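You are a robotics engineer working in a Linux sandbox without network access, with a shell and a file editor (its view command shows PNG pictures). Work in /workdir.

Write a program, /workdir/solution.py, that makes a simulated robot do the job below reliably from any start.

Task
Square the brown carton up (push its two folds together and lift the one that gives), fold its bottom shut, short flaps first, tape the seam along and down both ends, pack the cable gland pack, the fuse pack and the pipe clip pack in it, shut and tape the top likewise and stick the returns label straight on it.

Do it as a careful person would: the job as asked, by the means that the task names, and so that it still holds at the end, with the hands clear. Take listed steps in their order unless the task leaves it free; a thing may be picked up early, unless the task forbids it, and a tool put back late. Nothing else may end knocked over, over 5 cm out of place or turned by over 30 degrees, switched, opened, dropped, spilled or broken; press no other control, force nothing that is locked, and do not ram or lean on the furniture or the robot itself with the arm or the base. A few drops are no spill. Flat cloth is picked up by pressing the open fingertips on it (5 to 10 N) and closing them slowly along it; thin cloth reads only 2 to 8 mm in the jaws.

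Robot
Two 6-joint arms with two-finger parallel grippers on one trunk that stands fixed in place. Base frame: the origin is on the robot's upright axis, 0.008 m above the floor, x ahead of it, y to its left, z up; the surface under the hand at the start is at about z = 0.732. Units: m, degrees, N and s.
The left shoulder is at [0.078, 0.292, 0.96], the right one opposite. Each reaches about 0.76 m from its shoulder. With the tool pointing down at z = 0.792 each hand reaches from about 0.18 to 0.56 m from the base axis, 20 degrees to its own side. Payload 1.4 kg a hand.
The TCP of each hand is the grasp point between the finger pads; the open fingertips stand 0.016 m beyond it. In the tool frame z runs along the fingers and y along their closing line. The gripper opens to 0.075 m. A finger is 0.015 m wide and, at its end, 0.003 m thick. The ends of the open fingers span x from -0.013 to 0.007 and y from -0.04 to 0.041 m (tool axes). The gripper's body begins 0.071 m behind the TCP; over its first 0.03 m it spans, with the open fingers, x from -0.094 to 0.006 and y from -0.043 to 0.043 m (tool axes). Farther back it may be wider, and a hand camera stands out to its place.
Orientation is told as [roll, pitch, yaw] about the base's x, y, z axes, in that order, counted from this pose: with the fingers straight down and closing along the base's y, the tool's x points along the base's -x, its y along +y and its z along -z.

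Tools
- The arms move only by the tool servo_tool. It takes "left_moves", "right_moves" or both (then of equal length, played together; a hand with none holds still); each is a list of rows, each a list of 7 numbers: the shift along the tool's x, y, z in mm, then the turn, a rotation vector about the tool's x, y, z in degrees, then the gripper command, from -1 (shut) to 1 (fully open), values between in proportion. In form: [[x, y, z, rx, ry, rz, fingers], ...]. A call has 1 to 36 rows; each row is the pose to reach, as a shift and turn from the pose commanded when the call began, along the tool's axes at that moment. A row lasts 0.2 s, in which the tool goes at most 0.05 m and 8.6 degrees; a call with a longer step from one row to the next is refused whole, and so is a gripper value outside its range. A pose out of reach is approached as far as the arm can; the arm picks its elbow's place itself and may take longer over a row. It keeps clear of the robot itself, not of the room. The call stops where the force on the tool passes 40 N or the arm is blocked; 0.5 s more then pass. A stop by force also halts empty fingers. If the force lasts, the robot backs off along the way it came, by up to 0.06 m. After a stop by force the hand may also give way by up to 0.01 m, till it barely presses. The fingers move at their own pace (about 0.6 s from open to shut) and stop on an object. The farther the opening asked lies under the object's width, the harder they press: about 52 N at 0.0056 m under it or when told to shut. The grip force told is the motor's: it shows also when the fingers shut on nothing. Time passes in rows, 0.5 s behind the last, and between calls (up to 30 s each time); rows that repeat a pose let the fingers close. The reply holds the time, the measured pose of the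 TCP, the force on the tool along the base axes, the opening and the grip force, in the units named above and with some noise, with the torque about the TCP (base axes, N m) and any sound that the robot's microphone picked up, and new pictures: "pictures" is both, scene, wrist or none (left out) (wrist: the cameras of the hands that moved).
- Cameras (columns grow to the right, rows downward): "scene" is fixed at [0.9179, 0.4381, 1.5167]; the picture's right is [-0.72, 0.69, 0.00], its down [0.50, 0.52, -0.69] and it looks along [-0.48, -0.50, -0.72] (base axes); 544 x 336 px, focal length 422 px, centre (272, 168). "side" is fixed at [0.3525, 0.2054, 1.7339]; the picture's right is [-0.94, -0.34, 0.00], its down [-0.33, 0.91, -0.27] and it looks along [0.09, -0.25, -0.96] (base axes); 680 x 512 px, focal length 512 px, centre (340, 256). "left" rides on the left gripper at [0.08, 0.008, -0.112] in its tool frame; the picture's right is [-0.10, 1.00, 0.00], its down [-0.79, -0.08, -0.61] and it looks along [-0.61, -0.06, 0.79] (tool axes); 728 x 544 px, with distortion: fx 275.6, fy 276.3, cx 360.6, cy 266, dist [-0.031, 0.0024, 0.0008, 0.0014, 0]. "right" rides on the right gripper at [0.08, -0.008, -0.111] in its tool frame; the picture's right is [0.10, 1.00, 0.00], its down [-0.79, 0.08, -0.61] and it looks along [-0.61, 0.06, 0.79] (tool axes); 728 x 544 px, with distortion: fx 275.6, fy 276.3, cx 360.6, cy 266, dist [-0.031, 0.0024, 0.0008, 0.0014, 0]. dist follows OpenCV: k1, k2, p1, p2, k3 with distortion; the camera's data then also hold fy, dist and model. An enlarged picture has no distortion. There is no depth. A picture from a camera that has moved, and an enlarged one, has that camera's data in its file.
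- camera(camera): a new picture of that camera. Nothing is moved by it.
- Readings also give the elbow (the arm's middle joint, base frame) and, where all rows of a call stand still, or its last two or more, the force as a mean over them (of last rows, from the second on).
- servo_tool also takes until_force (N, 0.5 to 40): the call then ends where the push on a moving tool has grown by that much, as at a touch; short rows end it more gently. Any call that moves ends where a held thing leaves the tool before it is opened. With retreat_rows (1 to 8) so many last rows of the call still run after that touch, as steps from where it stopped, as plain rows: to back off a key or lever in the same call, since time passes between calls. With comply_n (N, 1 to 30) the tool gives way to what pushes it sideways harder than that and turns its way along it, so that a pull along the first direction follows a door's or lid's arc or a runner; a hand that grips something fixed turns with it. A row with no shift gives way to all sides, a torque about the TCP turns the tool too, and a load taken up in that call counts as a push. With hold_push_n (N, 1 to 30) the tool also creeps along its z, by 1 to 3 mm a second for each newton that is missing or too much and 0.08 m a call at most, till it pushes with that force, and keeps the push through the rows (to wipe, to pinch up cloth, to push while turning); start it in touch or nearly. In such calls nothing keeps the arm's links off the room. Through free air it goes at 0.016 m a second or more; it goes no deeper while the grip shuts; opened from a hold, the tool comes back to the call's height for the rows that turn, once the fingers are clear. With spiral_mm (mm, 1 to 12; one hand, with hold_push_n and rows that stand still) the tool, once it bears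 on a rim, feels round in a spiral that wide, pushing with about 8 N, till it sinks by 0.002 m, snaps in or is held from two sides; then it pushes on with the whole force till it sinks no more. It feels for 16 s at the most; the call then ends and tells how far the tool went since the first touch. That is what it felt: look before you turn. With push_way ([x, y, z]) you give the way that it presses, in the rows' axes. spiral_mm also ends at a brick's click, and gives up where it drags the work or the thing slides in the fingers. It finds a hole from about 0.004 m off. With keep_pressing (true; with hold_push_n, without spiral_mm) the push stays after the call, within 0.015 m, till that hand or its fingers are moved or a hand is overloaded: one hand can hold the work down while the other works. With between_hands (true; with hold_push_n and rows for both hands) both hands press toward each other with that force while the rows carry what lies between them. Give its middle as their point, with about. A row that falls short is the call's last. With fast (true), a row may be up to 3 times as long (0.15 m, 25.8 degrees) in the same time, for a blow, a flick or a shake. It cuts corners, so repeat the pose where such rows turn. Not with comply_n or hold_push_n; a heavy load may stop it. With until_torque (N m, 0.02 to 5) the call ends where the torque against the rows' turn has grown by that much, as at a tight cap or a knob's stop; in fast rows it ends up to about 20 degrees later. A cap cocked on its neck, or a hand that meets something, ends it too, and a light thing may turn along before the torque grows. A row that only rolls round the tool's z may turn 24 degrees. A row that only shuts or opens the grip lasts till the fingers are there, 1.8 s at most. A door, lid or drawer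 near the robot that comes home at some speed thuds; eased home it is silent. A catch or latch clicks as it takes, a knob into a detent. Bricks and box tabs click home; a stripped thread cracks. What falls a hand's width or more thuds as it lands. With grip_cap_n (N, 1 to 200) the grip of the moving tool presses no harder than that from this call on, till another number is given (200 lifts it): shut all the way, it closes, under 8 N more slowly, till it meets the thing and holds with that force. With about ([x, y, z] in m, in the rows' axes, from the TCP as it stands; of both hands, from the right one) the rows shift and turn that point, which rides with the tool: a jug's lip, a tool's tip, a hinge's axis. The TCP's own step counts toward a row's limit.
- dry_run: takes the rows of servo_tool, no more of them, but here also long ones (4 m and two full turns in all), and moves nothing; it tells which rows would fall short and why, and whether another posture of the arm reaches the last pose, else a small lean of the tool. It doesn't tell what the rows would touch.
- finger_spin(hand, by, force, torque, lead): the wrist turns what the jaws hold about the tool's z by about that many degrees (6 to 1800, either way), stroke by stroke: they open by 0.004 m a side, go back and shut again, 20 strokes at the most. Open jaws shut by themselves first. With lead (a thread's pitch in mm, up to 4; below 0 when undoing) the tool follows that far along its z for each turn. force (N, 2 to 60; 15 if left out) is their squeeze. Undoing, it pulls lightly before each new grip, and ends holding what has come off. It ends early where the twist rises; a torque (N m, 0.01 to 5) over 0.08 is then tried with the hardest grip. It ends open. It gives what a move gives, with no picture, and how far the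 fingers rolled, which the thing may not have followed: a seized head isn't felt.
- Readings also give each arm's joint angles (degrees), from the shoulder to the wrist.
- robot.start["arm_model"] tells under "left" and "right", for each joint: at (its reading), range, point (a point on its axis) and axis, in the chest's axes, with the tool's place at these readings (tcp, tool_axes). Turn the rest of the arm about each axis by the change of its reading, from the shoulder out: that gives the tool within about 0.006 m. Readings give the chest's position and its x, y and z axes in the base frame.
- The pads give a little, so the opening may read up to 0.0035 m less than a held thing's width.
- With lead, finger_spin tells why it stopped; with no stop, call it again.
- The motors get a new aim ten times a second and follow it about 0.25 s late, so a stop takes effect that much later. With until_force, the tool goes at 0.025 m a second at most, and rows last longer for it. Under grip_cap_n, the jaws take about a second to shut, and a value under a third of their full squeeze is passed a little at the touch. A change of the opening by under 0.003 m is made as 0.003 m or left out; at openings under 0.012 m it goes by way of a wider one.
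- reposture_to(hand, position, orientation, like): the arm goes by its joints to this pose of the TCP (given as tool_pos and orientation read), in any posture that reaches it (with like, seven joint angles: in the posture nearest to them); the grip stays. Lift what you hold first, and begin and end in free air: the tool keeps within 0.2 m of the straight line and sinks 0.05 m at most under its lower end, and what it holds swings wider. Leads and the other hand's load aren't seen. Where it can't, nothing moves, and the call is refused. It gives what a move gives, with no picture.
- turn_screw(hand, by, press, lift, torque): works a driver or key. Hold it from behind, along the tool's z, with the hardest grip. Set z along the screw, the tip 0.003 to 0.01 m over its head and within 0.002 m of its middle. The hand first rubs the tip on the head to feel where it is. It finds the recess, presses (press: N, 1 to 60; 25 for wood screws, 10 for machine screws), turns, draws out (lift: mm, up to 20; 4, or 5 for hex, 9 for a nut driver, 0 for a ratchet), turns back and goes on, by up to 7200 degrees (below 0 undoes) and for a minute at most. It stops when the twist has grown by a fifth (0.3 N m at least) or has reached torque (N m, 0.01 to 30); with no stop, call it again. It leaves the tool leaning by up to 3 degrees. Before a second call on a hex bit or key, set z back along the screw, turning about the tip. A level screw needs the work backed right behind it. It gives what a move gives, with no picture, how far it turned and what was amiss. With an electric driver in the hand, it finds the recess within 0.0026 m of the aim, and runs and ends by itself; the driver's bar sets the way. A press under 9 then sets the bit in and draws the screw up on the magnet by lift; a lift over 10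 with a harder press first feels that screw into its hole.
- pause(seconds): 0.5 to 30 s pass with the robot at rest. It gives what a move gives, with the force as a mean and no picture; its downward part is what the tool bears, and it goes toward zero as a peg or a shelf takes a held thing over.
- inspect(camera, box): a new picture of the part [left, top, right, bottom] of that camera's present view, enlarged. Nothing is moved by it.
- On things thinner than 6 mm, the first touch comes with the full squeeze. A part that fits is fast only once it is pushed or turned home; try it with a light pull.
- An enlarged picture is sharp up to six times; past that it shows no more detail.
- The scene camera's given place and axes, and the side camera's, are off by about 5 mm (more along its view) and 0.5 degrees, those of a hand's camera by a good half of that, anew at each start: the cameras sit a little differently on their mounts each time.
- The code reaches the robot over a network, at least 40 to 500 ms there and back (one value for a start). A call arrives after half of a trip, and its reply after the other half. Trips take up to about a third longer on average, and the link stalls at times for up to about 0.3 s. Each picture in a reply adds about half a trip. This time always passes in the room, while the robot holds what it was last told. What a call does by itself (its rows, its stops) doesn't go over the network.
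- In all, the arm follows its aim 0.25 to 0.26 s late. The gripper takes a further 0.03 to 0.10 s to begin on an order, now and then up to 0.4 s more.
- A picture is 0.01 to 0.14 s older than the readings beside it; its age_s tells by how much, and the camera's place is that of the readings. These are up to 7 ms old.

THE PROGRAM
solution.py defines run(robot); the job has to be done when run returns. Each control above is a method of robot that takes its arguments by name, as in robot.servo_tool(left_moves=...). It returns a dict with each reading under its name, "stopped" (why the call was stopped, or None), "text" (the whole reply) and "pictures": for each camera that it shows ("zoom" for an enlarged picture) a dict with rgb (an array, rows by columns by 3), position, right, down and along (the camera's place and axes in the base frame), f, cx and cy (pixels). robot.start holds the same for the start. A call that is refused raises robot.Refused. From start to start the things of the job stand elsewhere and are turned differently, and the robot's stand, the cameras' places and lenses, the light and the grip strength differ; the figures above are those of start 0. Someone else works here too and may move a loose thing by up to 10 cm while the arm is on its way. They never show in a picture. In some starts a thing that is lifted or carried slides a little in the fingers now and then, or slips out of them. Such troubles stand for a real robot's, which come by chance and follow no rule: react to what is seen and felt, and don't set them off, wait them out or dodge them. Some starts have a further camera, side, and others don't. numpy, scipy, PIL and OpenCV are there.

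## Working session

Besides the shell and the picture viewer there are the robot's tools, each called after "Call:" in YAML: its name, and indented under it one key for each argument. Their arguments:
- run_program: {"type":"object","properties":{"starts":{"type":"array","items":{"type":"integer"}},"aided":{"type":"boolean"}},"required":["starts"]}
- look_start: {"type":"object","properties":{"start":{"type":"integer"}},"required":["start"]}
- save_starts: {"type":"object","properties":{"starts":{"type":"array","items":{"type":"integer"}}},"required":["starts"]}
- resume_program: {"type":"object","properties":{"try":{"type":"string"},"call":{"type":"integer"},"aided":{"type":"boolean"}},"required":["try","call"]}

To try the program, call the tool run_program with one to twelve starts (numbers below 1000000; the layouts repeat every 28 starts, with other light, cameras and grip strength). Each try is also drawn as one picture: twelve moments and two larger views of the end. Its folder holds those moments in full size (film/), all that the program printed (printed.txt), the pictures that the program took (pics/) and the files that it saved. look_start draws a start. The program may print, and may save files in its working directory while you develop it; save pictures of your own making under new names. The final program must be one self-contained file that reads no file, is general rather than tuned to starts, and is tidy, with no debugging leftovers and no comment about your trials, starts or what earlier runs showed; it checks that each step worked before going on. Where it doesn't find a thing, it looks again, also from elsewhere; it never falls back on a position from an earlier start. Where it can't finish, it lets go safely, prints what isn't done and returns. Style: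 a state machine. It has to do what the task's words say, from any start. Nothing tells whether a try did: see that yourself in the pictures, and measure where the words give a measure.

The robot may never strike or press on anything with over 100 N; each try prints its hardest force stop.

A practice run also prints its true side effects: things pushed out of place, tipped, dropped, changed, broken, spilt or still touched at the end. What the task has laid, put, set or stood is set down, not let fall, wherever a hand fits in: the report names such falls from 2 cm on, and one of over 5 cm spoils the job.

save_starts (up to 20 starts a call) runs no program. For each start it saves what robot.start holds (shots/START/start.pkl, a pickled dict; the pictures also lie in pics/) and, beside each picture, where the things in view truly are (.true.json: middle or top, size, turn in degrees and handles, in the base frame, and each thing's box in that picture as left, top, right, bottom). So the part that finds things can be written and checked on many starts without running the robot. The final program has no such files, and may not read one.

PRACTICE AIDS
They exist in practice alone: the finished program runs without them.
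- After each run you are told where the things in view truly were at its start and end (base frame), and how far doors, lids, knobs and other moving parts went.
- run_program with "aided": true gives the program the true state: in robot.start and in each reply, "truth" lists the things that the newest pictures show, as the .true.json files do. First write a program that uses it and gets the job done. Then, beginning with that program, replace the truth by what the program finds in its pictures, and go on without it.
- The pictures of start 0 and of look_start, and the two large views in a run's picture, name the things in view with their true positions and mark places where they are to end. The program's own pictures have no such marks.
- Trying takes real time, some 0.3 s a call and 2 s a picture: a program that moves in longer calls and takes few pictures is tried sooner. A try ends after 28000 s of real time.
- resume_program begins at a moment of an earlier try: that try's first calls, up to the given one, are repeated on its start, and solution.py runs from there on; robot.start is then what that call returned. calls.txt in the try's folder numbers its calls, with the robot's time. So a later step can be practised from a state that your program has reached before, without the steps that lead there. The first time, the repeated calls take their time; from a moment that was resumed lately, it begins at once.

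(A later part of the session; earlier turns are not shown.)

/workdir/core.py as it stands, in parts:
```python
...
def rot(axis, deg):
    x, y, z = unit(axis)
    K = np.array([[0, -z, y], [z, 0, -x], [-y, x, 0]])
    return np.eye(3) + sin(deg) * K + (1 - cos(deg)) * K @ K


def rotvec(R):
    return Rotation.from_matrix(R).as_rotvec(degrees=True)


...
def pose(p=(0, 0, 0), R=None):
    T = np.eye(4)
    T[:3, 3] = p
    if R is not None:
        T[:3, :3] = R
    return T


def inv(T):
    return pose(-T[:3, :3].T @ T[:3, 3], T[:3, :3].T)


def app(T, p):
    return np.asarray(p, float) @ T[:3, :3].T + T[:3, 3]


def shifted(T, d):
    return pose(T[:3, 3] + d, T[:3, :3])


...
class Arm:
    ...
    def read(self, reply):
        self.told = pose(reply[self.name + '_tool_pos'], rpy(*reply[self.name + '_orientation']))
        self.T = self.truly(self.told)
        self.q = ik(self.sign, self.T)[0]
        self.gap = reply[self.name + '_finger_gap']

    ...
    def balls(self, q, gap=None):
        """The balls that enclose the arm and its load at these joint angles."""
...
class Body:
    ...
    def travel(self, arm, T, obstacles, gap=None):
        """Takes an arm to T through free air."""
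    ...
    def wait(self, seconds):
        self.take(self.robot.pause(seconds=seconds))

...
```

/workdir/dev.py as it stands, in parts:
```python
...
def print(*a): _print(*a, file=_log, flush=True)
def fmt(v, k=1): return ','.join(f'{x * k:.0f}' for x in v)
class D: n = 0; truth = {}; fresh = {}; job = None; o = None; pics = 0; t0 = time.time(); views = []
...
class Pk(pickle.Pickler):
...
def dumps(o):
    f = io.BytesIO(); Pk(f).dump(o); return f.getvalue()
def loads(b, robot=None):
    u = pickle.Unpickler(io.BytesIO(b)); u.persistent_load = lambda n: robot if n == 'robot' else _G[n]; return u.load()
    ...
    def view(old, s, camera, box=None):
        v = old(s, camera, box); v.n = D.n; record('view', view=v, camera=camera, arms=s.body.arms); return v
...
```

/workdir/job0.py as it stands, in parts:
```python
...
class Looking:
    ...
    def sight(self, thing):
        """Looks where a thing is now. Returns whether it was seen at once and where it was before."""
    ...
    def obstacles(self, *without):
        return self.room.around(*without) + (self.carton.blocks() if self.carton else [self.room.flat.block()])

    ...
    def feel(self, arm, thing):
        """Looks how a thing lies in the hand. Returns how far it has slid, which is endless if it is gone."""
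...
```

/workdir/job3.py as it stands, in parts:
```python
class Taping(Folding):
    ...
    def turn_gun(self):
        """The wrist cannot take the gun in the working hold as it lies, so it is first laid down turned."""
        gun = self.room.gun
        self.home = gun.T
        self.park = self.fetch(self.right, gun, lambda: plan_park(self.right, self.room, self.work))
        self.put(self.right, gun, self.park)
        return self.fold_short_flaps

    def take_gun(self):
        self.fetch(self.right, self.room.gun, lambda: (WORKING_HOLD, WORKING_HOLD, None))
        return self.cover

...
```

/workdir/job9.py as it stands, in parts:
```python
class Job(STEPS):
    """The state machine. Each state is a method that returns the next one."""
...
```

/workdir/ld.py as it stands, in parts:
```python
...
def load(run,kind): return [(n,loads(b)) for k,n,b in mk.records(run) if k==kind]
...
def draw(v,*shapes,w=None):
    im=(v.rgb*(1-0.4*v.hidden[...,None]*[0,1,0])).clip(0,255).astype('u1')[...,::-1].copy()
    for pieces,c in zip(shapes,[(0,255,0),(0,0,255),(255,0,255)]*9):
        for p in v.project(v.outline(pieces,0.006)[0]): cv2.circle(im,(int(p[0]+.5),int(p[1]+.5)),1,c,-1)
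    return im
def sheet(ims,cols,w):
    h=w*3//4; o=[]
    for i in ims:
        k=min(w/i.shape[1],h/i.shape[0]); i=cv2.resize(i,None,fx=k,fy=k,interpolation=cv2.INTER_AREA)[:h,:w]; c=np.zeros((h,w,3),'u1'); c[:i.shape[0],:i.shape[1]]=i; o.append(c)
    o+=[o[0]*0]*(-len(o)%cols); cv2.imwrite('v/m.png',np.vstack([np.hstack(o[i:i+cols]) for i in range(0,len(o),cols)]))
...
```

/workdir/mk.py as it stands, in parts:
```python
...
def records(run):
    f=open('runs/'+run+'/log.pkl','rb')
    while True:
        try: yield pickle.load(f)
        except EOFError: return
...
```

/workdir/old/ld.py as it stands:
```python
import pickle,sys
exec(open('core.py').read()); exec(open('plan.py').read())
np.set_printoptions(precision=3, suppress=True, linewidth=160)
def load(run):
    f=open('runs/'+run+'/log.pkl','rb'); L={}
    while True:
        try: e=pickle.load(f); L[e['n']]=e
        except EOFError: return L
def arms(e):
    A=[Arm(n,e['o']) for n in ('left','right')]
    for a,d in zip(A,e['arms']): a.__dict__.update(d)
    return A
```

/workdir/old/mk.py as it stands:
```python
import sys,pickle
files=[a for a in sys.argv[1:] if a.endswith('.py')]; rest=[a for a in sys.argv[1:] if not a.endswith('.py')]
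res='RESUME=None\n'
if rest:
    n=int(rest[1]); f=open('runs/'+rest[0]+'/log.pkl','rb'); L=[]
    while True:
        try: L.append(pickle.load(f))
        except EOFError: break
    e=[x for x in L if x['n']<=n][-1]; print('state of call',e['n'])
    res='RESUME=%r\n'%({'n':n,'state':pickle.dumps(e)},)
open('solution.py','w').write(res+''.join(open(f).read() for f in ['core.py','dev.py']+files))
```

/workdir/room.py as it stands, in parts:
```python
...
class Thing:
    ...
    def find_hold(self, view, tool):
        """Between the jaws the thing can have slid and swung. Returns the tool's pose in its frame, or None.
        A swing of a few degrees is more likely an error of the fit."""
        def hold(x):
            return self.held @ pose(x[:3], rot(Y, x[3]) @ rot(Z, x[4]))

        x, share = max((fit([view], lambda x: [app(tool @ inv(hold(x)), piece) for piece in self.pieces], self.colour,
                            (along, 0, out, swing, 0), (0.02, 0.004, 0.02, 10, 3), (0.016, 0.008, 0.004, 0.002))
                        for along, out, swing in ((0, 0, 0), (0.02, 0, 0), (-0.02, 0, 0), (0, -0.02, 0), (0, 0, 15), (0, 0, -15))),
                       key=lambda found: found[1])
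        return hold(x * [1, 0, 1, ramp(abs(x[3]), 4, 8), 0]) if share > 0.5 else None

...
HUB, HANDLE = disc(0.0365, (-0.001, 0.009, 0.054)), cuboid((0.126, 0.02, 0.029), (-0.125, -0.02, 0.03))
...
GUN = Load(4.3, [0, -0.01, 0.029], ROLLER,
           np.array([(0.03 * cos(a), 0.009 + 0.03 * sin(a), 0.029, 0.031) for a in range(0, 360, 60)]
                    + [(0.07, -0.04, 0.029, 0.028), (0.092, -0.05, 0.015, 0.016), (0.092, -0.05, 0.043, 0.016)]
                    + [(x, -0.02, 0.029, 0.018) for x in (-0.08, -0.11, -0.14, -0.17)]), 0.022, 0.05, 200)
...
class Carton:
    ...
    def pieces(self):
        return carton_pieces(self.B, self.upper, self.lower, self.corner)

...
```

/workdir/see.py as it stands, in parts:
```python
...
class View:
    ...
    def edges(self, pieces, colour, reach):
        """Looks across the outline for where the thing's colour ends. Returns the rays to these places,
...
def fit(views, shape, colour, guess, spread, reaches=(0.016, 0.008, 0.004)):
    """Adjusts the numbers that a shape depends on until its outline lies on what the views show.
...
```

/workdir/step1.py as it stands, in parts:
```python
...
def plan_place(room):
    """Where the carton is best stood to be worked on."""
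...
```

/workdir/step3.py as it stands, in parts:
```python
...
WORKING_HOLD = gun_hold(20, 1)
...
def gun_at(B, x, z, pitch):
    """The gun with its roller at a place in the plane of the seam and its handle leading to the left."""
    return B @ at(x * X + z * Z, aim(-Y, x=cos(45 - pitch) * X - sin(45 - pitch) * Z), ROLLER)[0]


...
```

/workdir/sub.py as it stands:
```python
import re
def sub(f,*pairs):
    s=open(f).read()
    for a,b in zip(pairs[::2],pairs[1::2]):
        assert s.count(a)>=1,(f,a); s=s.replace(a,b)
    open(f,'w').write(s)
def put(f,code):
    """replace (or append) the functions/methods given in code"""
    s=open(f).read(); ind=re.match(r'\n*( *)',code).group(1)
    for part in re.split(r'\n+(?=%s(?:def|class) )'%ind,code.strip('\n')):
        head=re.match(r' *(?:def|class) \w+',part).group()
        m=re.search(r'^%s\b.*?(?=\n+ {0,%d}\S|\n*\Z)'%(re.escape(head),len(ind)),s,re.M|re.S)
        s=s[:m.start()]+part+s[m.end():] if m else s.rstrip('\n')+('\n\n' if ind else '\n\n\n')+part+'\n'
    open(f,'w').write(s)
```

```bash
cd /workdir && cat step1.py step2.py job2.py
```

```text
# ---------------------------------------------------------------- taking things up and putting them down

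Holds = namedtuple('Holds', 'taken held cost')


def backed(poses, by=0.06):
    return poses @ pose(-by * Z)


def pack_holds(pack, tilts=range(-60, 61, 10), along=0.0):
    """Ways to take a pack across its width. Taken with the jaws askew, it rights itself between them."""
    ways = [(yaw, tilt, roll) for yaw in (0, 180) for tilt in tilts for roll in (-20, -10, 0, 10, 20)]
    tip = max(0.006, pack.size[2] - 0.024) * Z
    held = np.array([at(tip + along * cos(yaw) * X, rot(Z, yaw) @ rot(Y, tilt) @ DOWN)[0] for yaw, tilt, _ in ways])
    taken = np.array([shifted(turned(T, tip, X, roll), max(0, 0.04 * sin(abs(roll)) + 0.003 - tip[2]) * Z)
                      for T, (_, _, roll) in zip(held, ways)])
    return Holds(taken, held, np.array([(tilt / 50) ** 2 + (roll / 400 / pack.size[2]) ** 2 for _, tilt, roll in ways]))


def plan_carry(arm, thing, holds, spots, around, cost=0.0):
    """How to take a thing and where of the spots to put it: the tool in its frame, taking and holding, and the spot."""
    gap = thing.load.gap
    taking = rate_holds(arm, thing.T @ holds.taken, around, gap, holds.cost)
    good = np.flatnonzero(taking < taking.min() + 2.5)
    putting = rate_holds(arm, (spots[:, None] @ holds.held[good]).reshape(-1, 4, 4), around, gap,
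                         np.add.outer(cost + np.zeros(len(spots)), taking[good]).ravel())
    spot, k = divmod(putting.argmin(), len(good))
    return holds.taken[good[k]], holds.held[good[k]], spots[spot]


def plan_aside(arm, room, pack, work, claimed, around):
    """A plan to put a pack clear of the claimed points, where it is easy to take for packing."""
    spots = places(np.arange(0.2, 0.62, 0.02), np.arange(0.0, 0.66, 0.02), range(-75, 76, 15), room.z)
    outline = grid((-0.05, -0.04), (0.05, 0.04), 0.02, 0.01).reshape(-1, 3)
    free = np.minimum(spacing(spots, outline, around[1:] + [Balls(np.insert(claimed, 3, 0.01, 1))]), room.inset(spots[:, :3, 3]) - 0.05)
    good = (free > 0.008) & (app(inv(room.edge), spots[:, :3, 3])[:, 1] < 0.6)
    cost = rate_holds(arm, spots[good] @ pack_holds(pack, [-40]).held[0], room.around(pack) + [Block(work, (0.23, 0.16, 0.36))], OPEN,
                      2 * np.exp(-free[good] / 0.02))
    best = np.argsort(cost)[:min(120, np.isfinite(cost).sum())]
    return plan_carry(arm, pack, pack_holds(pack), spots[good][best], around, cost[best])


# ---------------------------------------------------------------- squaring the carton and standing it up

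LYING = pose((-0.02, 0, 0.079), rot(X, 90))


def at_folds(corner, roll=0.0, foot=0.035, off=0.0, slants=(0, 0)):
    """The two tools at the folds of the opening carton, in the frame of the flat one. The carton is opened by
    `corner` and rolled about its lowest hinge, which lies at `foot`. While it is flat the trailing fingers stand
    on the table, which puts the leading ones at the height of the folds."""
    hinge = np.array([foot, 0, BOARD])
    folds = hinge + LENGTH * (sin(roll) * Z - cos(roll) * X), hinge + WIDTH * (cos(corner - roll) * X + sin(corner - roll) * Z)
    across, notched = unit(folds[1] - folds[0]), ramp(corner, 20, 70)
    left = rot(Z, slants[0] / 3) @ rot(X, slants[0]) @ rot(Y, -np.interp(corner, [30, 70, 140], [20, 35, 48]))
    right = rot(X, slants[1]) @ rot(Y, np.interp(corner, [0, 70, 140], [25, 50, 58]))
    return (at(folds[0] - (0.003 + off) * across, left @ aim(-Z, x=-Y), TIP + [0.005, -0.003, 0])[0],
            at(folds[1] + (0.002 - 0.006 * notched + off) * across, right @ aim(-Z, x=-Y), TIP + [0.005, 0.0105 * (1 - notched), 0])[0])


def overfolded(corner):
    """The roll that keeps the folds level while the carton is folded past square, and where its foot is then."""
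    return corner, 0.6 * max(0, corner - 70), np.interp(corner, [70, 140], [0.035, 0.06])


def resting(B, table, lift=0.0, ends=(-0.1265, 0.1265)):
    """The carton raised or lowered until it is a given height over the table."""
    return shifted(B, (table + lift - app(B, [(0, y, z) for y in (-0.079, 0.079) for z in ends])[:, 2].min()) * Z)


def stand_path(B, work):
    """Hanging by its flap the carton droops, so it is turned a little past upright."""
    return tipping(B, shifted(work, 0.1265 * Z), work[2, 3], [(0, 0), (0.25, 0.015), (0.5, 0.025), (0.8, 0.025), (1.07, 0.02), (1.04, 0)])


def plan_stand(arm, path, corner, around):
    """The tool holds the upper long flap along the path. It comes at it a little from above."""
    ways, slants = [], np.arange(-60, 1, 10)
    for slant in slants:
        poses = path @ flap_frame(pose(), 1, 0, corner) @ pose((0, 0.075 * cos(corner), 0.057), rot(X, slant) @ aim(-Z, x=Y))
        poses[0] = turned(poses[0], poses[0, :3, 3], path[0, :3, 0], -12)
        ways.append([shifted(poses[0], 0.05 * path[0, :3, 2]), *poses, backed(poses[-1], 0.07)])
    return Options(arm, ways, [around] * len(ways[0]), 0.05, (slants / 50) ** 2).best()


def plan_place(room):
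    """Where the carton is best stood to be worked on."""
    spots = places(np.arange(0.38, 0.55, 0.01), np.arange(-0.26, -0.03, 0.01), (-42, -46, -50, -54), room.z)
    off = (spots[:, :2, 3] - [0.46, -0.13]) / [0.04, 0.07]
    cost = dot(off, off) + ((heading(spots[:, :, 0].T) + 50) / 6) ** 2
    outline = rim(0.228, 0.158, 0.03)
    for thing, wanted in ((room.leaflet, 0.06), (room.label, 0.08)):
        cost += np.exp((wanted - spacing(spots, outline, [thing.block()])) / 0.02)
    cost += np.exp((0.115 - room.inset(spots[:, :3, 3])) / 0.015)
    return spots[cost.argmin()]


def rate_squaring(arms, spots, around):
    """For each place of the flat carton, the cost of squaring it there and the slants of the two tools."""
    slants = np.arange(0, 31, 10)
    stages = np.array([[at_folds(*stage, slants=(slant, slant)) for stage in
                        ((2, 0, 0.035, 0.012), (70,), overfolded(135), (85, 0, 0.09, 0.03))] for slant in slants])
    costs = np.array([Options(arm, (spots[:, None, None] @ stages[:, :, k]).reshape(-1, 4, 4, 4), [around[1:]] * 4, 0.015,
                              np.tile((slants / 22) ** 2, len(spots)), 5000, False).rating.reshape(len(spots), -1)
                      for k, arm in enumerate(arms)])
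    return costs.min(2).sum(0), slants[costs.argmin(2)].T


def plan_layout(arms, room, work):
    """The path along which the flat carton is slid to where it can be squared and stood up (one pose if it lies
    there), and the points of the table that all this claims."""
    F, around = room.flat.T, room.around(*room.packs)
    things = [thing.block() for thing in (room.leaflet, room.label, room.gun)]
    outline = rim(0.374, 0.253, 0.01)
    claim = np.vstack([outline, rim(0.5, 0.08, 0.01)])
    spots = places(work[0, 3] + np.arange(-0.08, 0.07, 0.02), np.arange(-0.24, 0.05, 0.02), range(-110, -59, 10), room.z)
    spots = np.array([F, *spots[(spacing(spots, outline, things) > 0.02) & (room.inset(spots[:, :3, 3]) > 0.12)]])
    cost = rate_squaring(arms, spots, around)[0] + [2 * (T != F).any() + np.dot(apart(T, F), [5, 0.02]) for T in spots]
    cost += 1.5 * sum(spacing(spots, claim, [pack.block()]) < 0.015 for pack in room.packs)
    least, best = min(0.012, spacing(F, outline, things) - 0.002), (np.inf,)
    for k in np.argsort(cost):
        if cost[k] >= best[0]:
            break
        stand = stand_path(spots[k] @ LYING, work)
        slides = [np.array([shifted(blend(F, spots[k], t), -swerve * np.sqrt(4 * t * (1 - t)) * room.edge[:3, 0])
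                            for t in np.linspace(0, 1, 7 if k else 1)]) for swerve in (0, 0.03, 0.06)]
        slides = [path for path in slides if spacing(path, outline, things).min() > least]
        with suppress(Setback):
            total = (cost[k] + plan_stand(arms[0], stand, 90, around).cost
                     + np.exp((0.012 - spacing(stand, cuboid((0.25, 0.158, 0.253)), around[1:])) / 0.008).sum())
            if slides and total < best[0]:
                points = [app(T, outline) for T in slides[0]] + [app(spots[k], claim), app(work, grid((-0.2, -0.12), (0.2, 0.12), 0.04, 0.01))]
                best = total, slides[0], np.vstack([p.reshape(-1, 3) for p in points])
    if len(best) == 1:
        raise Setback('there is no room to square the carton')
    return best[1:]


def plan_slide(arms, path, points, obstacles):
    R, off = pads_first(-Z, 61)
    options = [Options(arm, at([app(T, point) for T in path] + [app(path[0], point + 0.03 * Z)], R),
                       [obstacles] * (len(path) + 1), 0, 2 * off) for arm, point in zip(arms, points)]
    return [plan._replace(poses=plan.poses[:-1]) for plan in (together(*options) if len(arms) == 2 else [options[0].best()])]


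def tipping(B, there, table, stages, ends=(-0.1265, 0.1265)):
    """The carton on its way to a pose, with its seam level. Stages give the share of the way and the lift."""
    turn = wrap(heading(there[:, 0]) - heading(B[:, 0]))
    roll = heading((B[:3, :3].T @ rot(Z, -turn) @ there[:3, 1])[1:])
    return np.array([resting(pose(blend(B, there, min(t, 1))[:3, 3], rot(Z, turn * min(t, 1)) @ B[:3, :3] @ rot(X, roll * t)),
                             table, lift, ends) for t, lift in stages])


def in_reach(arm, room, pack):
    holds = pack_holds(pack)
    with suppress(Setback):
        return rate_holds(arm, pack.T @ holds.taken, room.around(pack), OPEN, holds.cost).min() < 5


def rate_holds(arm, poses, around, gap, cost):
    return Options(arm, np.stack([backed(poses), poses], 1), [around] * 2, gap, cost).rating


def plan_draw(room, pack, obstacles):
    """A straight path that brings a pack nearer to the left arm."""
    home = np.array([0.35, 0.3, room.z]) - pack.T[:3, 3]
    paths = np.array([[shifted(pack.T, t * rot(Z, turn) @ unit(home)) for t in np.linspace(0, length, 6)]
                      for turn in range(-60, 61, 10) for length in (0.06, 0.1, 0.14, 0.18)])
    ends = paths[:, -1, :3, 3]
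    free = np.minimum(spacing(paths[:, 1:], rim(*pack.size[:2], 0.01), obstacles).min(1), room.inset(ends) - 0.05)
    return paths[(np.linalg.norm(ends - pack.T[:3, 3] - home, axis=1) + 0.1 * np.exp(-free / 0.01)).argmin()]


# ---------------------------------------------------------------- folding the flaps

def short_gap(angle):
    return np.interp(angle, [60, 100], [0.05, 0])


def short_poses(B, side, R, angles):
    """A tool pushes a short flap in with the pad of its outer finger."""
    poses = at([app(flap_frame(B, side, a), [0.003, 0, 0.057]) + 0.008 * B[:3, 1] for a in angles], R)
    outer = np.sign(R[..., 1] @ flap_frame(B, side)[:3, 0])[..., None] * R[..., 1]
    poses[..., :3, 3] -= outer[..., None, :] * short_gap(angles)[:, None] / 2
    return poses


def plan_shorts(arms, B, around):
    options, angles = [], (0, 60, 90, 115)
    obstacles = [around + carton_blocks(B, (None, 0, None, 0))] * (len(angles) + 1)
    for arm, side in zip(arms, (2, 0)):
        out = flap_frame(B, side)[:3, 0]
        R, off = leaning(-Z - 0.5 * out, 55)
        keep = (np.abs(R[:, :, 1] @ out) > 0.65) & (R[:, :, 2] @ out < 0.2)
        poses = short_poses(B, side, R[keep], angles)
        options.append(Options(arm, np.concatenate([backed(poses[:, :1], 0.04), poses], 1), obstacles, short_gap((0, *angles)),
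                               (2 * off + 3 * (R[:, :, 0] @ out) ** 2)[keep]))
    return together(*options)


Stride = namedtuple('Stride', 'angle gap inward up')
STRIDES = [Stride(15, 0.065, 0.022, 0.10), Stride(15, 0.065, 0.022, 0.03), Stride(15, 0.065, 0.02, 0),
           Stride(35, 0.035, 0.011, 0), Stride(60, 0.01, 0.007, 0.002)]


def astride(B, pitch, stride):
    """The jaws lie on both sides of the far long flap's end, the inner fingertip on the short flap."""
    H = flap_frame(B, 1, stride.angle)
    R = aim(cos(pitch) * B[:3, 0] - sin(pitch) * H[:3, 2], x=-H[:3, 2] - B[:3, 0])
    inner = app(B, [-0.078, 0.075 - stride.inward, 0.048 + stride.up])
    return at(inner + stride.gap / 2 * H[:3, 0], R, TIP + 0.007 * X)[0]


def plan_far_flap(arms, B, around):
    """The left hand folds the far long flap, and both hands keep a short flap down under it."""
    def scene(short, far=0):
        return around + carton_blocks(B, (short, far, short, 0))

    R, off = leaning(-Z, 65)
    poses = [[astride(B, pitch, stride) for stride in STRIDES] for pitch in (14, 18, 22, 26)]
    return together(Options(arms[0], poses, [around] * 5, [stride.gap for stride in STRIDES], 0.3 * np.arange(4)),
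                    Options(arms[1], at([app(B, [0.065, -0.02, 0.049 + up]) for up in (0.1, 0.04, 0, 0, 0)], R),
                            [scene(70), scene(70), scene(92), scene(92, 30), scene(92, 55)], 0, 2 * off))


def on_long_flap(B, side, angle, off=0.002):
    return app(flap_frame(B, side, angle), [off, 0.045 if side == 1 else -0.005, 0.058])


def plan_push(arm, carton, side, around, other):
    """A fingertip shuts a long flap."""
    B, angles = carton.B, np.linspace(carton.upper[side], 90, 3)[[0, 0, 1, 2]]
    R, off = leaning(-flap_frame(B, side, angles[2] - 10)[:3, 0], 55)
    points = [on_long_flap(B, side, *place) for place in zip(angles, (0.03, 0.002, 0.002, 0.002))]
    scenes = [around + carton_blocks(B, np.where(np.arange(4) == side, angle, carton.upper)) for angle in angles]
    return Options(arm, at(points, R), scenes, 0, 2 * off).best(other.balls(other.q)[None])


def plan_cover(arm, B, around, other):
    ways = [(pitch, yaw) for pitch in range(50, 63, 2) for yaw in (-10, 0, 10)]
    poses = []
    for pitch, yaw in ways:
        R = rot(Z, yaw) @ aim(cos(pitch) * B[:3, 0] - sin(pitch) * Z, x=-B[:3, 0] - Z)
        poses.append([shifted(covering(B, R, 45).T, 0.05 * Z), covering(B, R, 90).T])
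    return Options(arm, poses, [around + carton_blocks(B, SHUT)] * 2, 0.044,
                   np.array([(yaw / 30) ** 2 + ((pitch - 62) / 10) ** 2 for pitch, yaw in ways])).best(other)


def covering(B, R, angle, force=0.0):
    """Two fingertips, one on each long flap."""
    _, y, z = app(flap_frame(pose(), 1, angle), [0.002, 0, 0.055])
    return Way(at(app(B, [-0.085, 0, z]), R, TIP + 0.007 * X)[0], -force * Z, min(OPEN, 2 * y / abs(R[:, 1] @ B[:3, 1])))


def plan_free(arm, B, around, other):
    """A fingertip presses the left short flap down, since its edge has caught the far flap."""
    R, off = leaning(-Z, 50)
    return Options(arm, at([app(B, [-0.048, -0.025, z]) for z in (0.15, 0.047)], R),
                   [around + carton_blocks(B, (88, 30, None, 0))] * 2, 0, off).best(other.balls(other.q)[None])


class Folding(Squaring):
    """Folding the flaps of whichever end is up."""

    def fold_short_flaps(self):
        """Both hands push them in at once, and past level, since they spring back."""
        body, B = self.body, self.locate((0, 2))
        plans = plan_shorts(body.arms, B, self.room.around())

        def ways(angle, force=0.0):
            return [Way(short_poses(B, side, plan.poses[0, :3, :3], [angle])[0], -force * flap_frame(B, side, angle)[:3, 0],
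                        short_gap(angle)) for plan, side in zip(plans, (2, 0))]

        self.bring({arm: Way(plan.poses[0], gap=short_gap(0)) for arm, plan in zip(body.arms, plans)})
        if self.moved():
            return self.fold_short_flaps
        for angle in (-5, -3, 6, 15, 24, 33, 42, 52, 62, 72, 82, 92, 103, 114, 114):
            body.move(*ways(angle, np.interp(angle, [0, 20, 40, 60, 100], [0, 3.5, 4.5, 4.5, 2.5])), speed=0.08)
            for arm in body.arms:
                if np.linalg.norm(arm.error()) > 0.03:
                    raise Setback('a short flap does not follow')
                arm.correct()
        body.wait(8)
        for angle in (90, 65):
            body.move(*ways(angle), speed=0.08)
        body.move(*(backed(arm.goal, 0.08) for arm in body.arms), speed=0.1)
        self.carton.upper = (68, 0, 68, 0)
        return self.fold_long_flaps

    def fold_long_flaps(self):
        """The far flap goes half way and keeps the short ones down while the near one is shut. Let go, they spring
        back only part of the way."""
        body, (left, right), B, around = self.body, self.body.arms, self.locate((1, 3)), self.room.around()
        fold, hold = plan_far_flap(body.arms, B, around)
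        self.bring({left: Way(fold.poses[0], gap=STRIDES[0].gap), right: Way(hold.poses[0], gap=0)})
        for stride, mine, other in list(zip(STRIDES, fold.poses, hold.poses))[1:]:
            down = -3 * Z * (stride.up < 0.01)
            body.move(Way(mine, down, stride.gap), Way(other, down), speed=0.08)
        if body.grip(left, 0, 30) > 0.007:
            body.go(right, hold.poses[0], speed=0.1)
            hold = plan_free(right, B, around, left)
            body.travel(right, hold.poses[0], self.obstacles())
            body.go(right, [hold.poses[1], Way(hold.poses[1], -7 * Z)], speed=0.06, rest=5)
            if left.gap > 0.007:
                raise Setback('the far long flap is caught')
        pinch = left.T
        body.move(Way(pinch, -5 * Z), hold.poses[0], speed=0.1)
        self.carton.upper = (90, 57, 90, 0)
        left.carry(contact=app(inv(pinch) @ B, [-0.005, 0.06, 0.06]))
        force = self.shut_flap(right, 3, 0.75, lambda angle: turned(pinch, app(pinch, TIP + 0.012 * X), B[:3, 0], -20 * ramp(angle, 25, 60)))
        left.carry()
        body.move([Way(left.T, gap=0.008), Way(shifted(left.T, 0.008 * B[:3, 1] + 0.018 * Z), gap=0.05)],
                  Way(right.goal, -(force + 4) * Z), speed=0.06, rest=2)
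        body.go(left, backed(left.goal, 0.07), speed=0.1)
        self.carton.upper = (90, 32, 90, 90)
        self.shut_flap(left, 1, 0.4, lambda angle: right.goal)
        body.wait(5)
        body.move(*([shifted(arm.T, on_long_flap(B, side, 52, off) - on_long_flap(B, side, 90)) for off in (0.005, 0.04)]
                    for arm, side in ((left, 1), (right, 3))), speed=0.06)
        self.carton.upper = (88, 52, 88, 52)
        return self.take_gun

    def shut_flap(self, arm, side, share, beside):
        """A fingertip shuts a long flap with the force that this is found to take, which is returned. The other
        hand, which is on the carton, takes a share of that force and tells how the carton gives way."""
        body, carton, other, around = self.body, self.carton, self.body.other(arm), self.room.around()
        T = plan_push(arm, carton, side, around, other).poses[0]
        body.travel(arm, T, around + carton_blocks(carton.B, carton.upper), 0)
        self.glimpse()
        B, R, first = carton.B, T[:3, :3], carton.upper[side]
        force, down, before = 0, other.force, other.error()
        body.go(arm, at(on_long_flap(B, side, first, 0.008), R)[0], speed=0.06)
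        body.settle(arm, tries=1)
        for turn in (4, 9, 15, 22, 30, 38, 47, 58, 69, 80, 90):
            if first + turn <= 90:
                inward, force = -flap_frame(B, side, first + turn)[:3, 0], force + np.interp(turn, [22, 38], [2.3, 0.7])
                spot = on_long_flap(B, side, first + turn) + (other.error() - before) * [1, 1, 0]
                body.move(**{arm.name: Way(at(spot, R)[0], force * inward),
                             other.name: Way(beside(first + turn), down - share * force * inward * [1, 1, 0])}, speed=0.06)
                force = arm.resistance(inward)
                if force > 18 or np.linalg.norm(arm.error()) > 0.025:
                    raise Setback('a long flap is caught')
        return force
```

```bash
cd /workdir && cat step4.py job4.py step5.py job5.py mk.py ld.py
```

```text
# ---------------------------------------------------------------- turning the carton over and packing it

# For each quarter turn: the point of the carton that goes to the top when it hangs, and its pose after it.
QUARTERS = [((0, 0.055, 0.014), pose((0, 0.03, 0.079), rot(X, 90))), ((0, 0, 0.036), pose(0.0525 * Z))]
FLOOR = -0.045


def plan_turn(arms, B, there, pivot, table, around):
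    """Two fingertips on the end walls are an axle by which the carton is lifted. Returns the axle's path and their plans."""
    ends = [pose(app(T, pivot), rot(Z, heading(T[:, 0]))) for T in (B, there)]
    high = table + 0.01 + np.linalg.norm(cuboid((0, 0.158, 0.179), 0.037 * Z) - pivot, axis=1).max()
    path = [ends[0]] * 2 + [shifted(T, (high - T[2, 3]) * Z) for T in ends] + [ends[1]] * 2
    options = []
    for arm in arms:
        R, off = leaning(arm.sign * (ends[0] + ends[1])[:3, 0], 68)
        points = [app(T, -arm.sign * (0.115 + gap) * X) for T, gap in zip(path, (0.025, 0, 0, 0, 0, 0.025))]
        options.append(Options(arm, at(points, R), [around + [Block(T, (0.228, 0.32, 0.3))] for T in path], 0, 2 * off))
    return path, together(*options)


Berth = namedtuple('Berth', 'across lean height')
BERTHS = {'cable gland pack': Berth(0.039, 20, 0), 'pipe clip pack': Berth(-0.032, -10, 0), 'fuse pack': Berth(0.004, 0, 0.039)}


def packing_holds(pack):
    return pack_holds(pack, (-50, -40, -30), pack.size[0] / 2 - 0.022)


def way_in(arm, B, pack, held):
    """Poses of the tool from above the open carton down to a pack's berth. The hand only just fits in: it goes
    down midway between the end walls, and leans to lay the pack to one side."""
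    across, lean, height = BERTHS[pack.name]
    facing, tilt = rot(Z, heading(-held[:, 0])), np.degrees(np.arccos(-held[2, 2]))
    corners = cuboid(pack.size, pack.middle)
    outline = np.vstack([corners, app(held, [(-0.096, 0, -0.05), (0.099, 0, -0.134)])])

    def tool(least_tilt, up):
        R = rot(X, lean) @ rot(Y, min(0, tilt - least_tilt)) @ facing
        along = outline @ R[0]
        return pose((0.002 - (along.max() + along.min()) / 2, across - min(up, 0.045) * sin(lean),
                     FLOOR + height + up - (corners @ R[2]).min()), R) @ held

    return B @ [tool(55, 0.19 - height), tool(48, 0.11 - height), tool(42, 0.045), tool(40, 0)]


def plan_packing(arm, room, pack, carton):
    holds, around = packing_holds(pack), room.around(*room.packs)
    ways = [way_in(arm, carton.B, pack, held) for held in holds.held]
    cost = Options(arm, ways, [around] * 4, pack.size[1], holds.cost + 6 * (holds.held[:, 2, 2] + cos(45)) ** 2).rating
    cost = rate_holds(arm, pack.T @ holds.taken, room.around(pack) + carton.blocks(), OPEN, cost)
    if cost.min() > 6:
        raise Setback('the %s lies awkwardly' % pack.name)
    return holds.taken[cost.argmin()], holds.held[cost.argmin()], None


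class Packing(Taping):
    """Turning the carton over and filling it."""

    def turn_over(self):
        """From here on the carton's frame points to its top."""
        self.carton = Carton(self.carton.B @ pose(R=rot(X, 180)), 180 - self.carton.corner, OPENED, SHUT)
        return self.turn

    def turn(self):
        """Lifted between two fingertips, off its middle, the carton swings round by a quarter turn."""
        body, B = self.body, self.locate()
        if B[2, 2] > 0.5:
            return self.take_pack
        pivot, there = QUARTERS[int(B[2, 2] > -0.5)]
        path, plans = plan_turn(body.arms, B, self.work @ there, pivot, self.room.z, self.room.around())

        def lead(k, squeeze, lift=0.0, speed=0.06):
            body.move(*(Way(plan.poses[k], arm.sign * squeeze * path[k][:3, 0] + lift * Z) for arm, plan in zip(body.arms, plans)), speed=speed)

        self.bring({arm: Way(plan.poses[0], gap=0) for arm, plan in zip(body.arms, plans)})
        body.settle(*body.arms)
        for squeeze in (0, 3, 7):
            lead(1, squeeze)
        for k in (2, 3, 4):
            lead(k, 7, 0.5, 0.04)
        for k, squeeze in ((4, 3), (4, 0), (5, 0)):
            lead(k, squeeze)
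        self.carton.B = self.work @ there
        for arm in body.arms:
            self.rest(arm, self.obstacles())
        return self.turn

    def take_pack(self):
        arm, room = self.left, self.room
        pack = next((pack for pack in room.packs if pack not in self.packed), None)
        if pack is None:
            return self.fold_short_flaps
        try:
            plan_packing(arm, room, pack, self.carton)
        except Setback:
            self.put_aside(pack, app(self.carton.B, rim(0.3, 0.24, FLOOR)))
        self.fetch(arm, pack, lambda: plan_packing(arm, room, pack, self.carton))
        return self.stow_pack

    def stow_pack(self):
        body, arm, B = self.body, self.left, self.locate()
        pack = next(pack for pack in self.room.packs if pack.held is not None)
        self.rest(self.right, self.obstacles(), 10)
        body.travel(arm, way_in(arm, B, pack, pack.held)[0], self.obstacles())
        if self.feel(arm, pack) == np.inf:
            raise Setback('the %s has slipped from the hand' % pack.name)
        poses = list(way_in(arm, B, pack, pack.held))
        for T in poses[:-1]:
            body.go(arm, T, speed=0.06)
            body.settle(arm, tries=2)
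        body.go(arm, [poses[-1], Way(poses[-1], -1.5 * Z)], speed=0.04)
        arm.carry()
        pack.T, pack.held = arm.T @ inv(pack.held), None
        body.go(arm, arm.goal)
        body.grip(arm, pack.size[1] + 0.007)
        body.go(arm, poses[-2::-1], speed=0.06)
        self.rest(arm, self.obstacles(), -20)
        body.travel(self.right, self.lookouts(self.right, app(B, [0.03, 0, 0]), (0.33, 0.38), self.obstacles(), 0.97).best().poses[0], self.obstacles())
        self.glimpse()
        self.packed.append(pack)
        return self.take_pack


# ---------------------------------------------------------------- the label

LABEL_PLACE = pose((0, 0.034, 0.0525 - LABEL_HEIGHT), rot(Z, -90))


def plan_label(arm, room, carton):
    """The tool pinches the label's free end, lifts it off the feeder, and lays it down along an arc, since it droops."""
    ways = [(tilt, side, slant) for tilt in (25, 30, 35, 40) for side in (1, -1) for slant in range(-60, 61, 10)]
    holds = np.array([at([0, -0.044, LABEL_HEIGHT], aim(cos(tilt) * Y - sin(tilt) * Z, x=side * X) @ rot(Y, slant), TIP + 0.003 * X)
                      for tilt, side, slant in ways])
    taking = [room.label.T @ pose(d) for d in ((0, -0.035, 0), (0, 0, 0), (0, -0.03, 0.14))]
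    laying = [carton.B @ LABEL_PLACE @ pose((0, 0.1 * (1 - cos(angle)), 0.1 * sin(angle) + up))
              for angle, up in ((45, 0.05), (45, 0), (35, 0), (25, 0), (15, 0), (7, 0))]
    scenes = [room.around(room.label) + carton.blocks()] * 9
    return Options(arm, (taking + laying) @ holds, scenes, [0.02, 0.02] + [0] * 7,
                   np.array([((tilt - 30) / 15) ** 2 + (slant / 40) ** 2 for tilt, _, slant in ways])).best()


def plan_press(arm, carton, around, other):
    """A fingertip above and on each third of the label."""
    R, off = leaning(-Z, 50)
    points = [(0, y, LABEL_HEIGHT + up) for y in (0.038, 0.005, -0.038) for up in (0.025, 0)]
    poses = at(app(carton.B @ LABEL_PLACE, points), R)
    best = Options(arm, poses[:, :4], [around] * 4, 0, off).best(other.balls(other.q)[None])
    return at(app(carton.B @ LABEL_PLACE, points), best.poses[0, :3, :3]).reshape(3, 2, 4, 4)


class Labelling(Packing):
    """Sticking the label on the shut top."""

    def take_label(self):
        body, arm, label = self.body, self.left, self.room.label
        self.locate()
        self.rest(self.right, self.obstacles())
        body.travel(arm, plan_label(arm, self.room, self.carton).poses[0], self.obstacles(), 0.02)
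        poses = plan_label(arm, self.room, self.carton).poses
        body.settle(arm)
        body.go(arm, poses[1], speed=0.04)
        body.settle(arm)
        body.grip(arm, 0, 20)
        body.go(arm, poses[2], speed=0.04)
        arm.carry(balls=[(*(d * poses[2, 2, :3] + 0.016 * Z), 0.035) for d in (-0.03, -0.07)])
        body.travel(arm, poses[3], self.obstacles())
        arm.carry()
        body.settle(arm)
        self.glances(app(arm.T, TIP), 0.15)
        body.go(arm, list(poses[4:]), speed=0.04)
        return self.press_label

    def press_label(self):
        """The right fingertip presses each third of the label on, and holds it while the left hand comes off the glue."""
        body, (left, right), B = self.body, self.body.arms, self.carton.B
        spots = plan_press(right, self.carton, self.room.around(), left)
        body.travel(right, spots[0, 0], self.obstacles(), 0)
        for k, (above, on) in enumerate(spots):
            body.go(right, [above, on, Way(on, -7 * Z)], speed=0.04, rest=3)
            if k == 1:
                body.go(right, Way(on, -13 * Z))
                body.grip(left, 0.012)
                body.go(left, shifted(left.goal, -0.05 * B[:3, 0]), speed=0.025)
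                self.withdraw(left)
            body.go(right, [on, above], speed=0.06)
        self.withdraw(right)
        self.locate()
"""mk.py [until=state,..] [try state[#k]] [as=state] [extra.py ..] | final"""
import sys,pickle,glob,re
def source():
    s=''.join(open(f).read() for f in ['core.py','plan.py','see.py','room.py']+sorted(glob.glob('step?.py'))+sorted(glob.glob('job?.py')))
    return s.replace('STEPS',re.findall(r'^class (\w+)',s.split('class Job(')[0],re.M)[-1])
def records(run):
    f=open('runs/'+run+'/log.pkl','rb')
    while True:
        try: yield pickle.load(f)
        except EOFError: return
if __name__=='__main__':
    A=sys.argv[1:]
    if A==['final']: open('solution.py','w').write(source()); sys.exit()
    kw=dict(a.split('=') for a in A if '=' in a); rest=[a for a in A if '=' not in a and not a.endswith('.py')]; res=None
    if rest:
        ns=[int(l.split()[1]) for l in open('runs/%s/log.txt'%rest[0]) if l.startswith('= ') and l.split()[2]==rest[1].split('#')[0]]
        n=ns[int((rest[1]+'#0').split('#')[1])]; res={'n':n,'state':[b for k,m,b in records(rest[0]) if k=='state' and m==n and rest[1].split('#')[0].encode() in b][0],'as':kw.get('as')}; print('resume',rest[0],n)
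    open('solution.py','w').write(source()+'\nRESUME=%r\nUNTIL=%r\n'%(res,kw.get('until','').split(','))+''.join(open(f).read() for f in ['dev.py']+[a for a in A if a.endswith('.py')]))
import mk,sys,glob
exec(compile(mk.source()+open('dev.py').read(),'solution.py','exec')); print=_print
def load(run,kind): return [(n,loads(b)) for k,n,b in mk.records(run) if k==kind]
def state(run,name,k=0): return [e for n,e in load(run,'state') if e['state']==name][k]
def draw(v,*shapes,w=None):
    im=(v.rgb*(1-0.4*v.hidden[...,None]*[0,1,0])).clip(0,255).astype('u1')[...,::-1].copy()
    for pieces,c in zip(shapes,[(0,255,0),(0,0,255),(255,0,255)]*9):
        for p in v.project(v.outline(pieces,0.006)[0]): cv2.circle(im,(int(p[0]+.5),int(p[1]+.5)),1,c,-1)
    return im
def sheet(ims,cols,w):
    h=w*3//4; o=[]
    for i in ims:
        k=min(w/i.shape[1],h/i.shape[0]); i=cv2.resize(i,None,fx=k,fy=k,interpolation=cv2.INTER_AREA)[:h,:w]; c=np.zeros((h,w,3),'u1'); c[:i.shape[0],:i.shape[1]]=i; o.append(c)
    o+=[o[0]*0]*(-len(o)%cols); cv2.imwrite('v/m.png',np.vstack([np.hstack(o[i:i+cols]) for i in range(0,len(o),cols)]))
def true_pose(name,T):
    t=T[{'carton':'brown carton','tape gun':'blue tape gun'}.get(name,name)]; R=rot(Z,t['yaw'])
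    p=np.array(t['centre'])+R@{'carton':[.075,0,0],'tape gun':[.038,.003,0],'leaflet':[0,-.0965,0]}.get(name,[0,0,0]); p[2]=T['fuse pack']['foot_top_z'][0]
    return pose(p,R)
def exact(T):
    ref={'':(0,0),' left wall':(-.035,0),' back wall':(.15,0),' right wall':(.185,0)}
    for e,s in (('top',1),('bottom',-1)): ref.update({' front %s flap'%e:(0,s*.088),' back %s flap'%e:(.15,s*.088),' left %s flap'%e:(-.035,s*.0845),' right %s flap'%e:(.185,s*.0845)})
    a=np.array([(*v,0) for k,v in ref.items() if 'brown carton'+k in T])-[.075,0,0]; b=np.array([T['brown carton'+k]['centre'] for k in ref if 'brown carton'+k in T])
    r=least_squares(lambda x:(app(place(x,0),a)-b)[:,:2].ravel(),[*b.mean(0)[:2],T['brown carton']['yaw']]); return np.r_[r.x,T['brown carton']['centre'][2]-.002]
def fits(run,*ns,w=400,cols=4):
    V={n:e['view'] for n,e in [(n,loads(b)) for k,n,b in mk.records(run) if k=='view' and any(m-5<=n<=m for m in ns)]}
    sheet([draw(V[k],e['pieces']) for n,e in load(run,'fit') if n in ns for k in e['views']],cols,w)
def arms_at(run,m): return [loads(b)['arms'] for k,n,b in mk.records(run) if k in('move','view') and n==m][0]
```

```bash
cd /workdir && cat > t.py <<'E'
exec(open('ld.py').read())
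ims=[]
for run,ns in (('090_start49',(65,148)),('090_start53',(66,85,143))):
    V={n:loads(b)['view'] for k,n,b in mk.records(run) if k=='view' and n in ns+(144,)}
    ims+=[draw(V[k],e['pieces']) for n,e in load(run,'fit') if n in ns for k in e['views']]
ims.append(draw(V[144]))
sheet(ims,3,520)
E
python3 t.py
```

```text
(no output)
```

View /workdir/v/m.png

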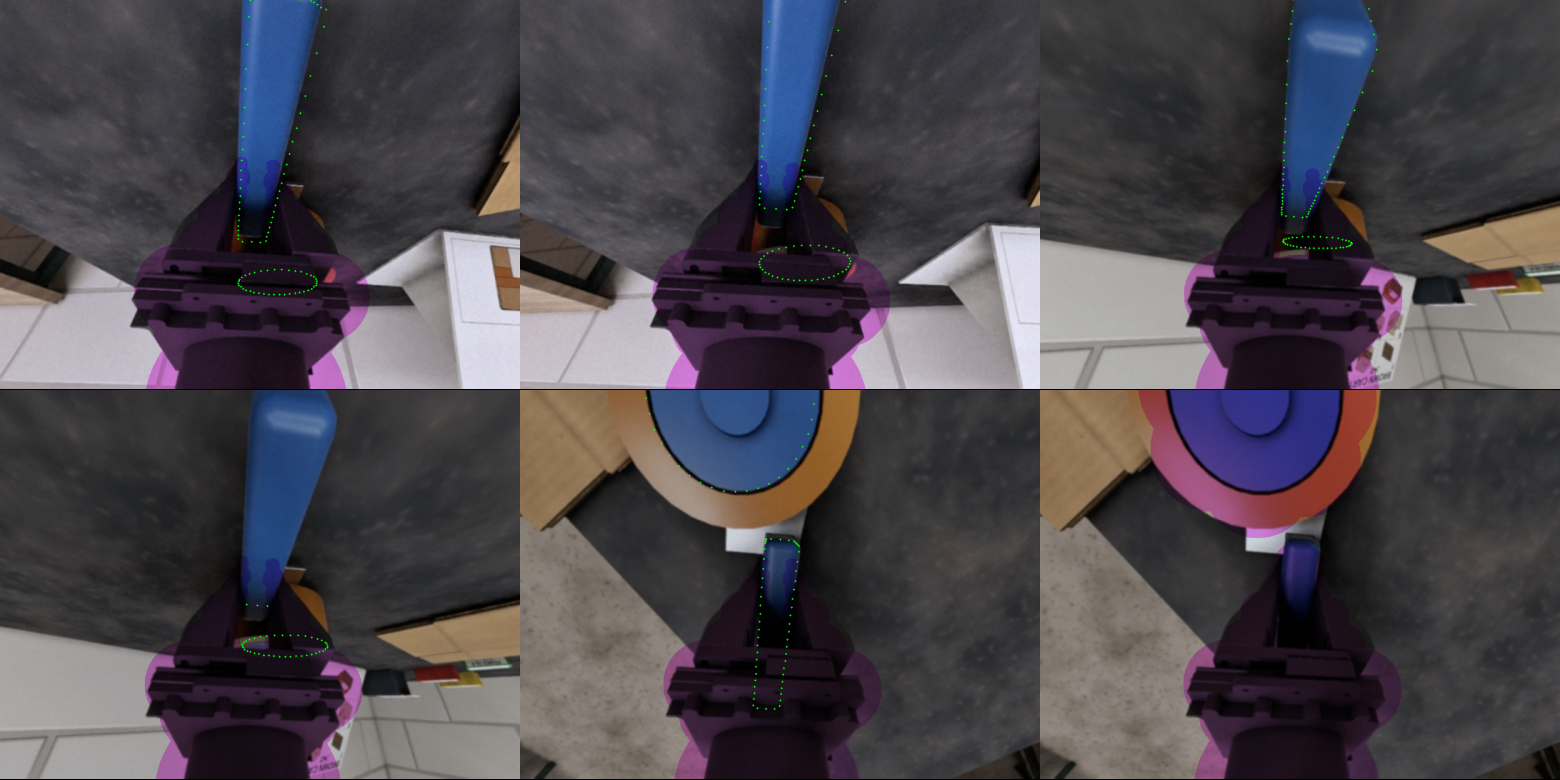

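```bash
cd /workdir && cat > t.py <<'E'
exec(open('ld.py').read())
out=[]
for run in ('090_start49','090_start53','090_start47','090_start34','090_start36'):
    L=[l.split() for l in open('runs/%s/log.txt'%run) if l.startswith('~') and ' hold (' in l]
    ns=[int(l[1]) for l in L]
    for k,n,b in mk.records(run):
        if k=='move': last=b
        if k=='view' and n in ns:
            e=loads(b); a=loads(last)['arms'][1]
            # recover held from load balls
            A=GUN.balls[:,:3]; Bb=a.load[:,:3]; R=Rotation.align_vectors(Bb-Bb.mean(0),A-A.mean(0))[0].as_matrix(); H=inv(pose(Bb.mean(0)-R@A.mean(0),R))
            out.append((run[-2:],n,e['view'],e['arms'][1].T,H))
open('holds2.pkl','wb').write(dumps(out))
def handle(w,h,c,x0=-0.188,x1=-0.062,z=0.03): return np.array([(x,-0.02+sy*y,z+sz*zz) for x in (x0,x1) for sy in(1,-1) for sz in (1,-1) for y,zz in ((w,h-c),(w-c,h))])
for r,n,v,T,H in out:
    s=''
    for P in ([HUB,HANDLE],[HUB,handle(.011,.015,.004)]):
        x,sh=fit([v],lambda x:[app(T@inv(H@pose(x[:3],rot(Y,x[3])@rot(Z,x[4]))),p) for p in P],'blue',[0]*5,(.001,.002,.001,.5,2),(.008,.004,.002)); s+=' | %.2f %s %s'%(sh,fmt(x[:3],1000),fmt(x[3:]))
    print(r,n,'W' if H[1,1]<0 else 'M',s)
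E
python3 t.py
```

```text
49 65 M  | 0.60 1,1,4 -1,0 | 0.67 0,1,2 -0,0
49 83 M  | 0.60 0,1,2 -0,0 | 0.67 -0,1,-0 0,0
49 101 M  | 0.60 0,2,2 -1,0 | 0.67 -0,1,0 0,0
49 116 M  | 0.60 0,4,1 -0,0 | 0.67 -0,3,-1 0,0
49 131 M  | 0.57 0,2,1 -0,0 | 0.63 -0,2,-1 0,0
49 148 M  | 0.60 0,1,1 -0,0 | 0.67 -0,1,-2 0,0
49 165 M  | 0.60 0,2,3 -1,0 | 0.67 0,2,0 -0,0
53 66 M  | 0.83 2,1,2 -1,-0 | 0.67 1,-0,2 -0,-1
53 85 M  | 0.77 1,1,1 -0,-0 | 0.80 2,0,-0 -0,-0
53 101 M  | 0.83 3,1,3 -1,-0 | 0.67 1,0,2 -1,-0
53 121 M  | 0.77 -0,1,1 -0,-1 | 0.77 1,0,-1 0,-1
53 123 M  | 0.67 -1,1,1 -0,-0 | 0.68 -0,-0,-0 0,-0
53 143 W  | 0.91 -1,-0,-2 -0,-1 | 0.94 -1,-0,-2 -0,-1
47 63 M  | 0.61 0,1,-1 0,1 | 0.53 0,-0,-1 0,0
47 79 M  | 0.62 1,1,-1 0,0 | 0.50 1,0,-0 -0,0
47 81 M  | 0.65 2,1,3 -1,0 | 0.56 2,1,3 -1,0
47 97 W  | 0.91 0,0,-1 0,-1 | 0.91 0,1,-1 0,-1
34 66 M  | 0.26 2,2,1 -0,2 | 0.16 1,1,1 -0,2
34 86 M  | 0.51 2,2,1 -1,1 | 0.41 2,1,3 -1,1
34 88 M  | 0.59 -1,1,-2 0,0 | 0.53 1,-0,-2 -0,1
34 106 W  | 0.71 0,1,-1 0,-1 | 0.68 1,1,-1 1,-1
36 64 M  | 0.55 3,2,-2 -0,1 | 0.47 -0,2,-1 -0,0
36 66 M  | 0.58 -0,2,-0 -1,1 | 0.50 0,1,-0 -1,1
36 85 W  | 0.94 -0,2,-2 0,-1 | 0.88 0,2,-1 1,-1
```

```bash
cd /workdir && python3 - <<'E'
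from sub import *
sub('room.py','''        A swing of a few degrees is more likely an error of the fit."""
        def hold(x):
            return self.held @ pose(x[:3], rot(Y, x[3]) @ rot(Z, x[4]))

''','''        A swing of a few degrees is more likely an error of the fit, and so is any change while its main piece is out of sight."""
        def hold(x):
            return self.held @ pose(x[:3], rot(Y, x[3]) @ rot(Z, x[4]))

        if view.edges([app(tool @ inv(self.held), self.pieces[0])], self.colour, 0.004)[2] < 8:
            return self.held
''')
E
cat > x1.py <<'E'
def arrange(self):
    body, R, gun, room = self.body, self.right, self.room.gun, self.room
    self.work = plan_place(room); self.turn_gun()
    B = shifted(self.work, 0.0545 * Z)
    def m(tag):
        F = D.o.get('right_grasp_force', -1); self.feel(R, gun); h = gun.held
        print('@', tag, h is not None and fmt((h - WORKING_HOLD)[[0, 2], 3], 1000), h is not None and '%.0f' % rotvec(WORKING_HOLD[:3, :3].T @ h[:3, :3])[1], 'g%.1f' % (R.gap * 1000), 'F%.0f' % F)
    for k in range(4):
        self.take_gun(); A = R.goal; m('lift')
        T = gun_at(B, 0.16, 0, -35) @ gun.held
        for j in range(2):
            body.travel(R, T, self.obstacles()); m('up')
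            body.wait(15); m('w')
            body.travel(R, A, self.obstacles()); m('down')
        self.put(R, gun, self.park)
Job.arrange = arrange
E
python3 mk.py x1.py
```

```text
(no output)
```

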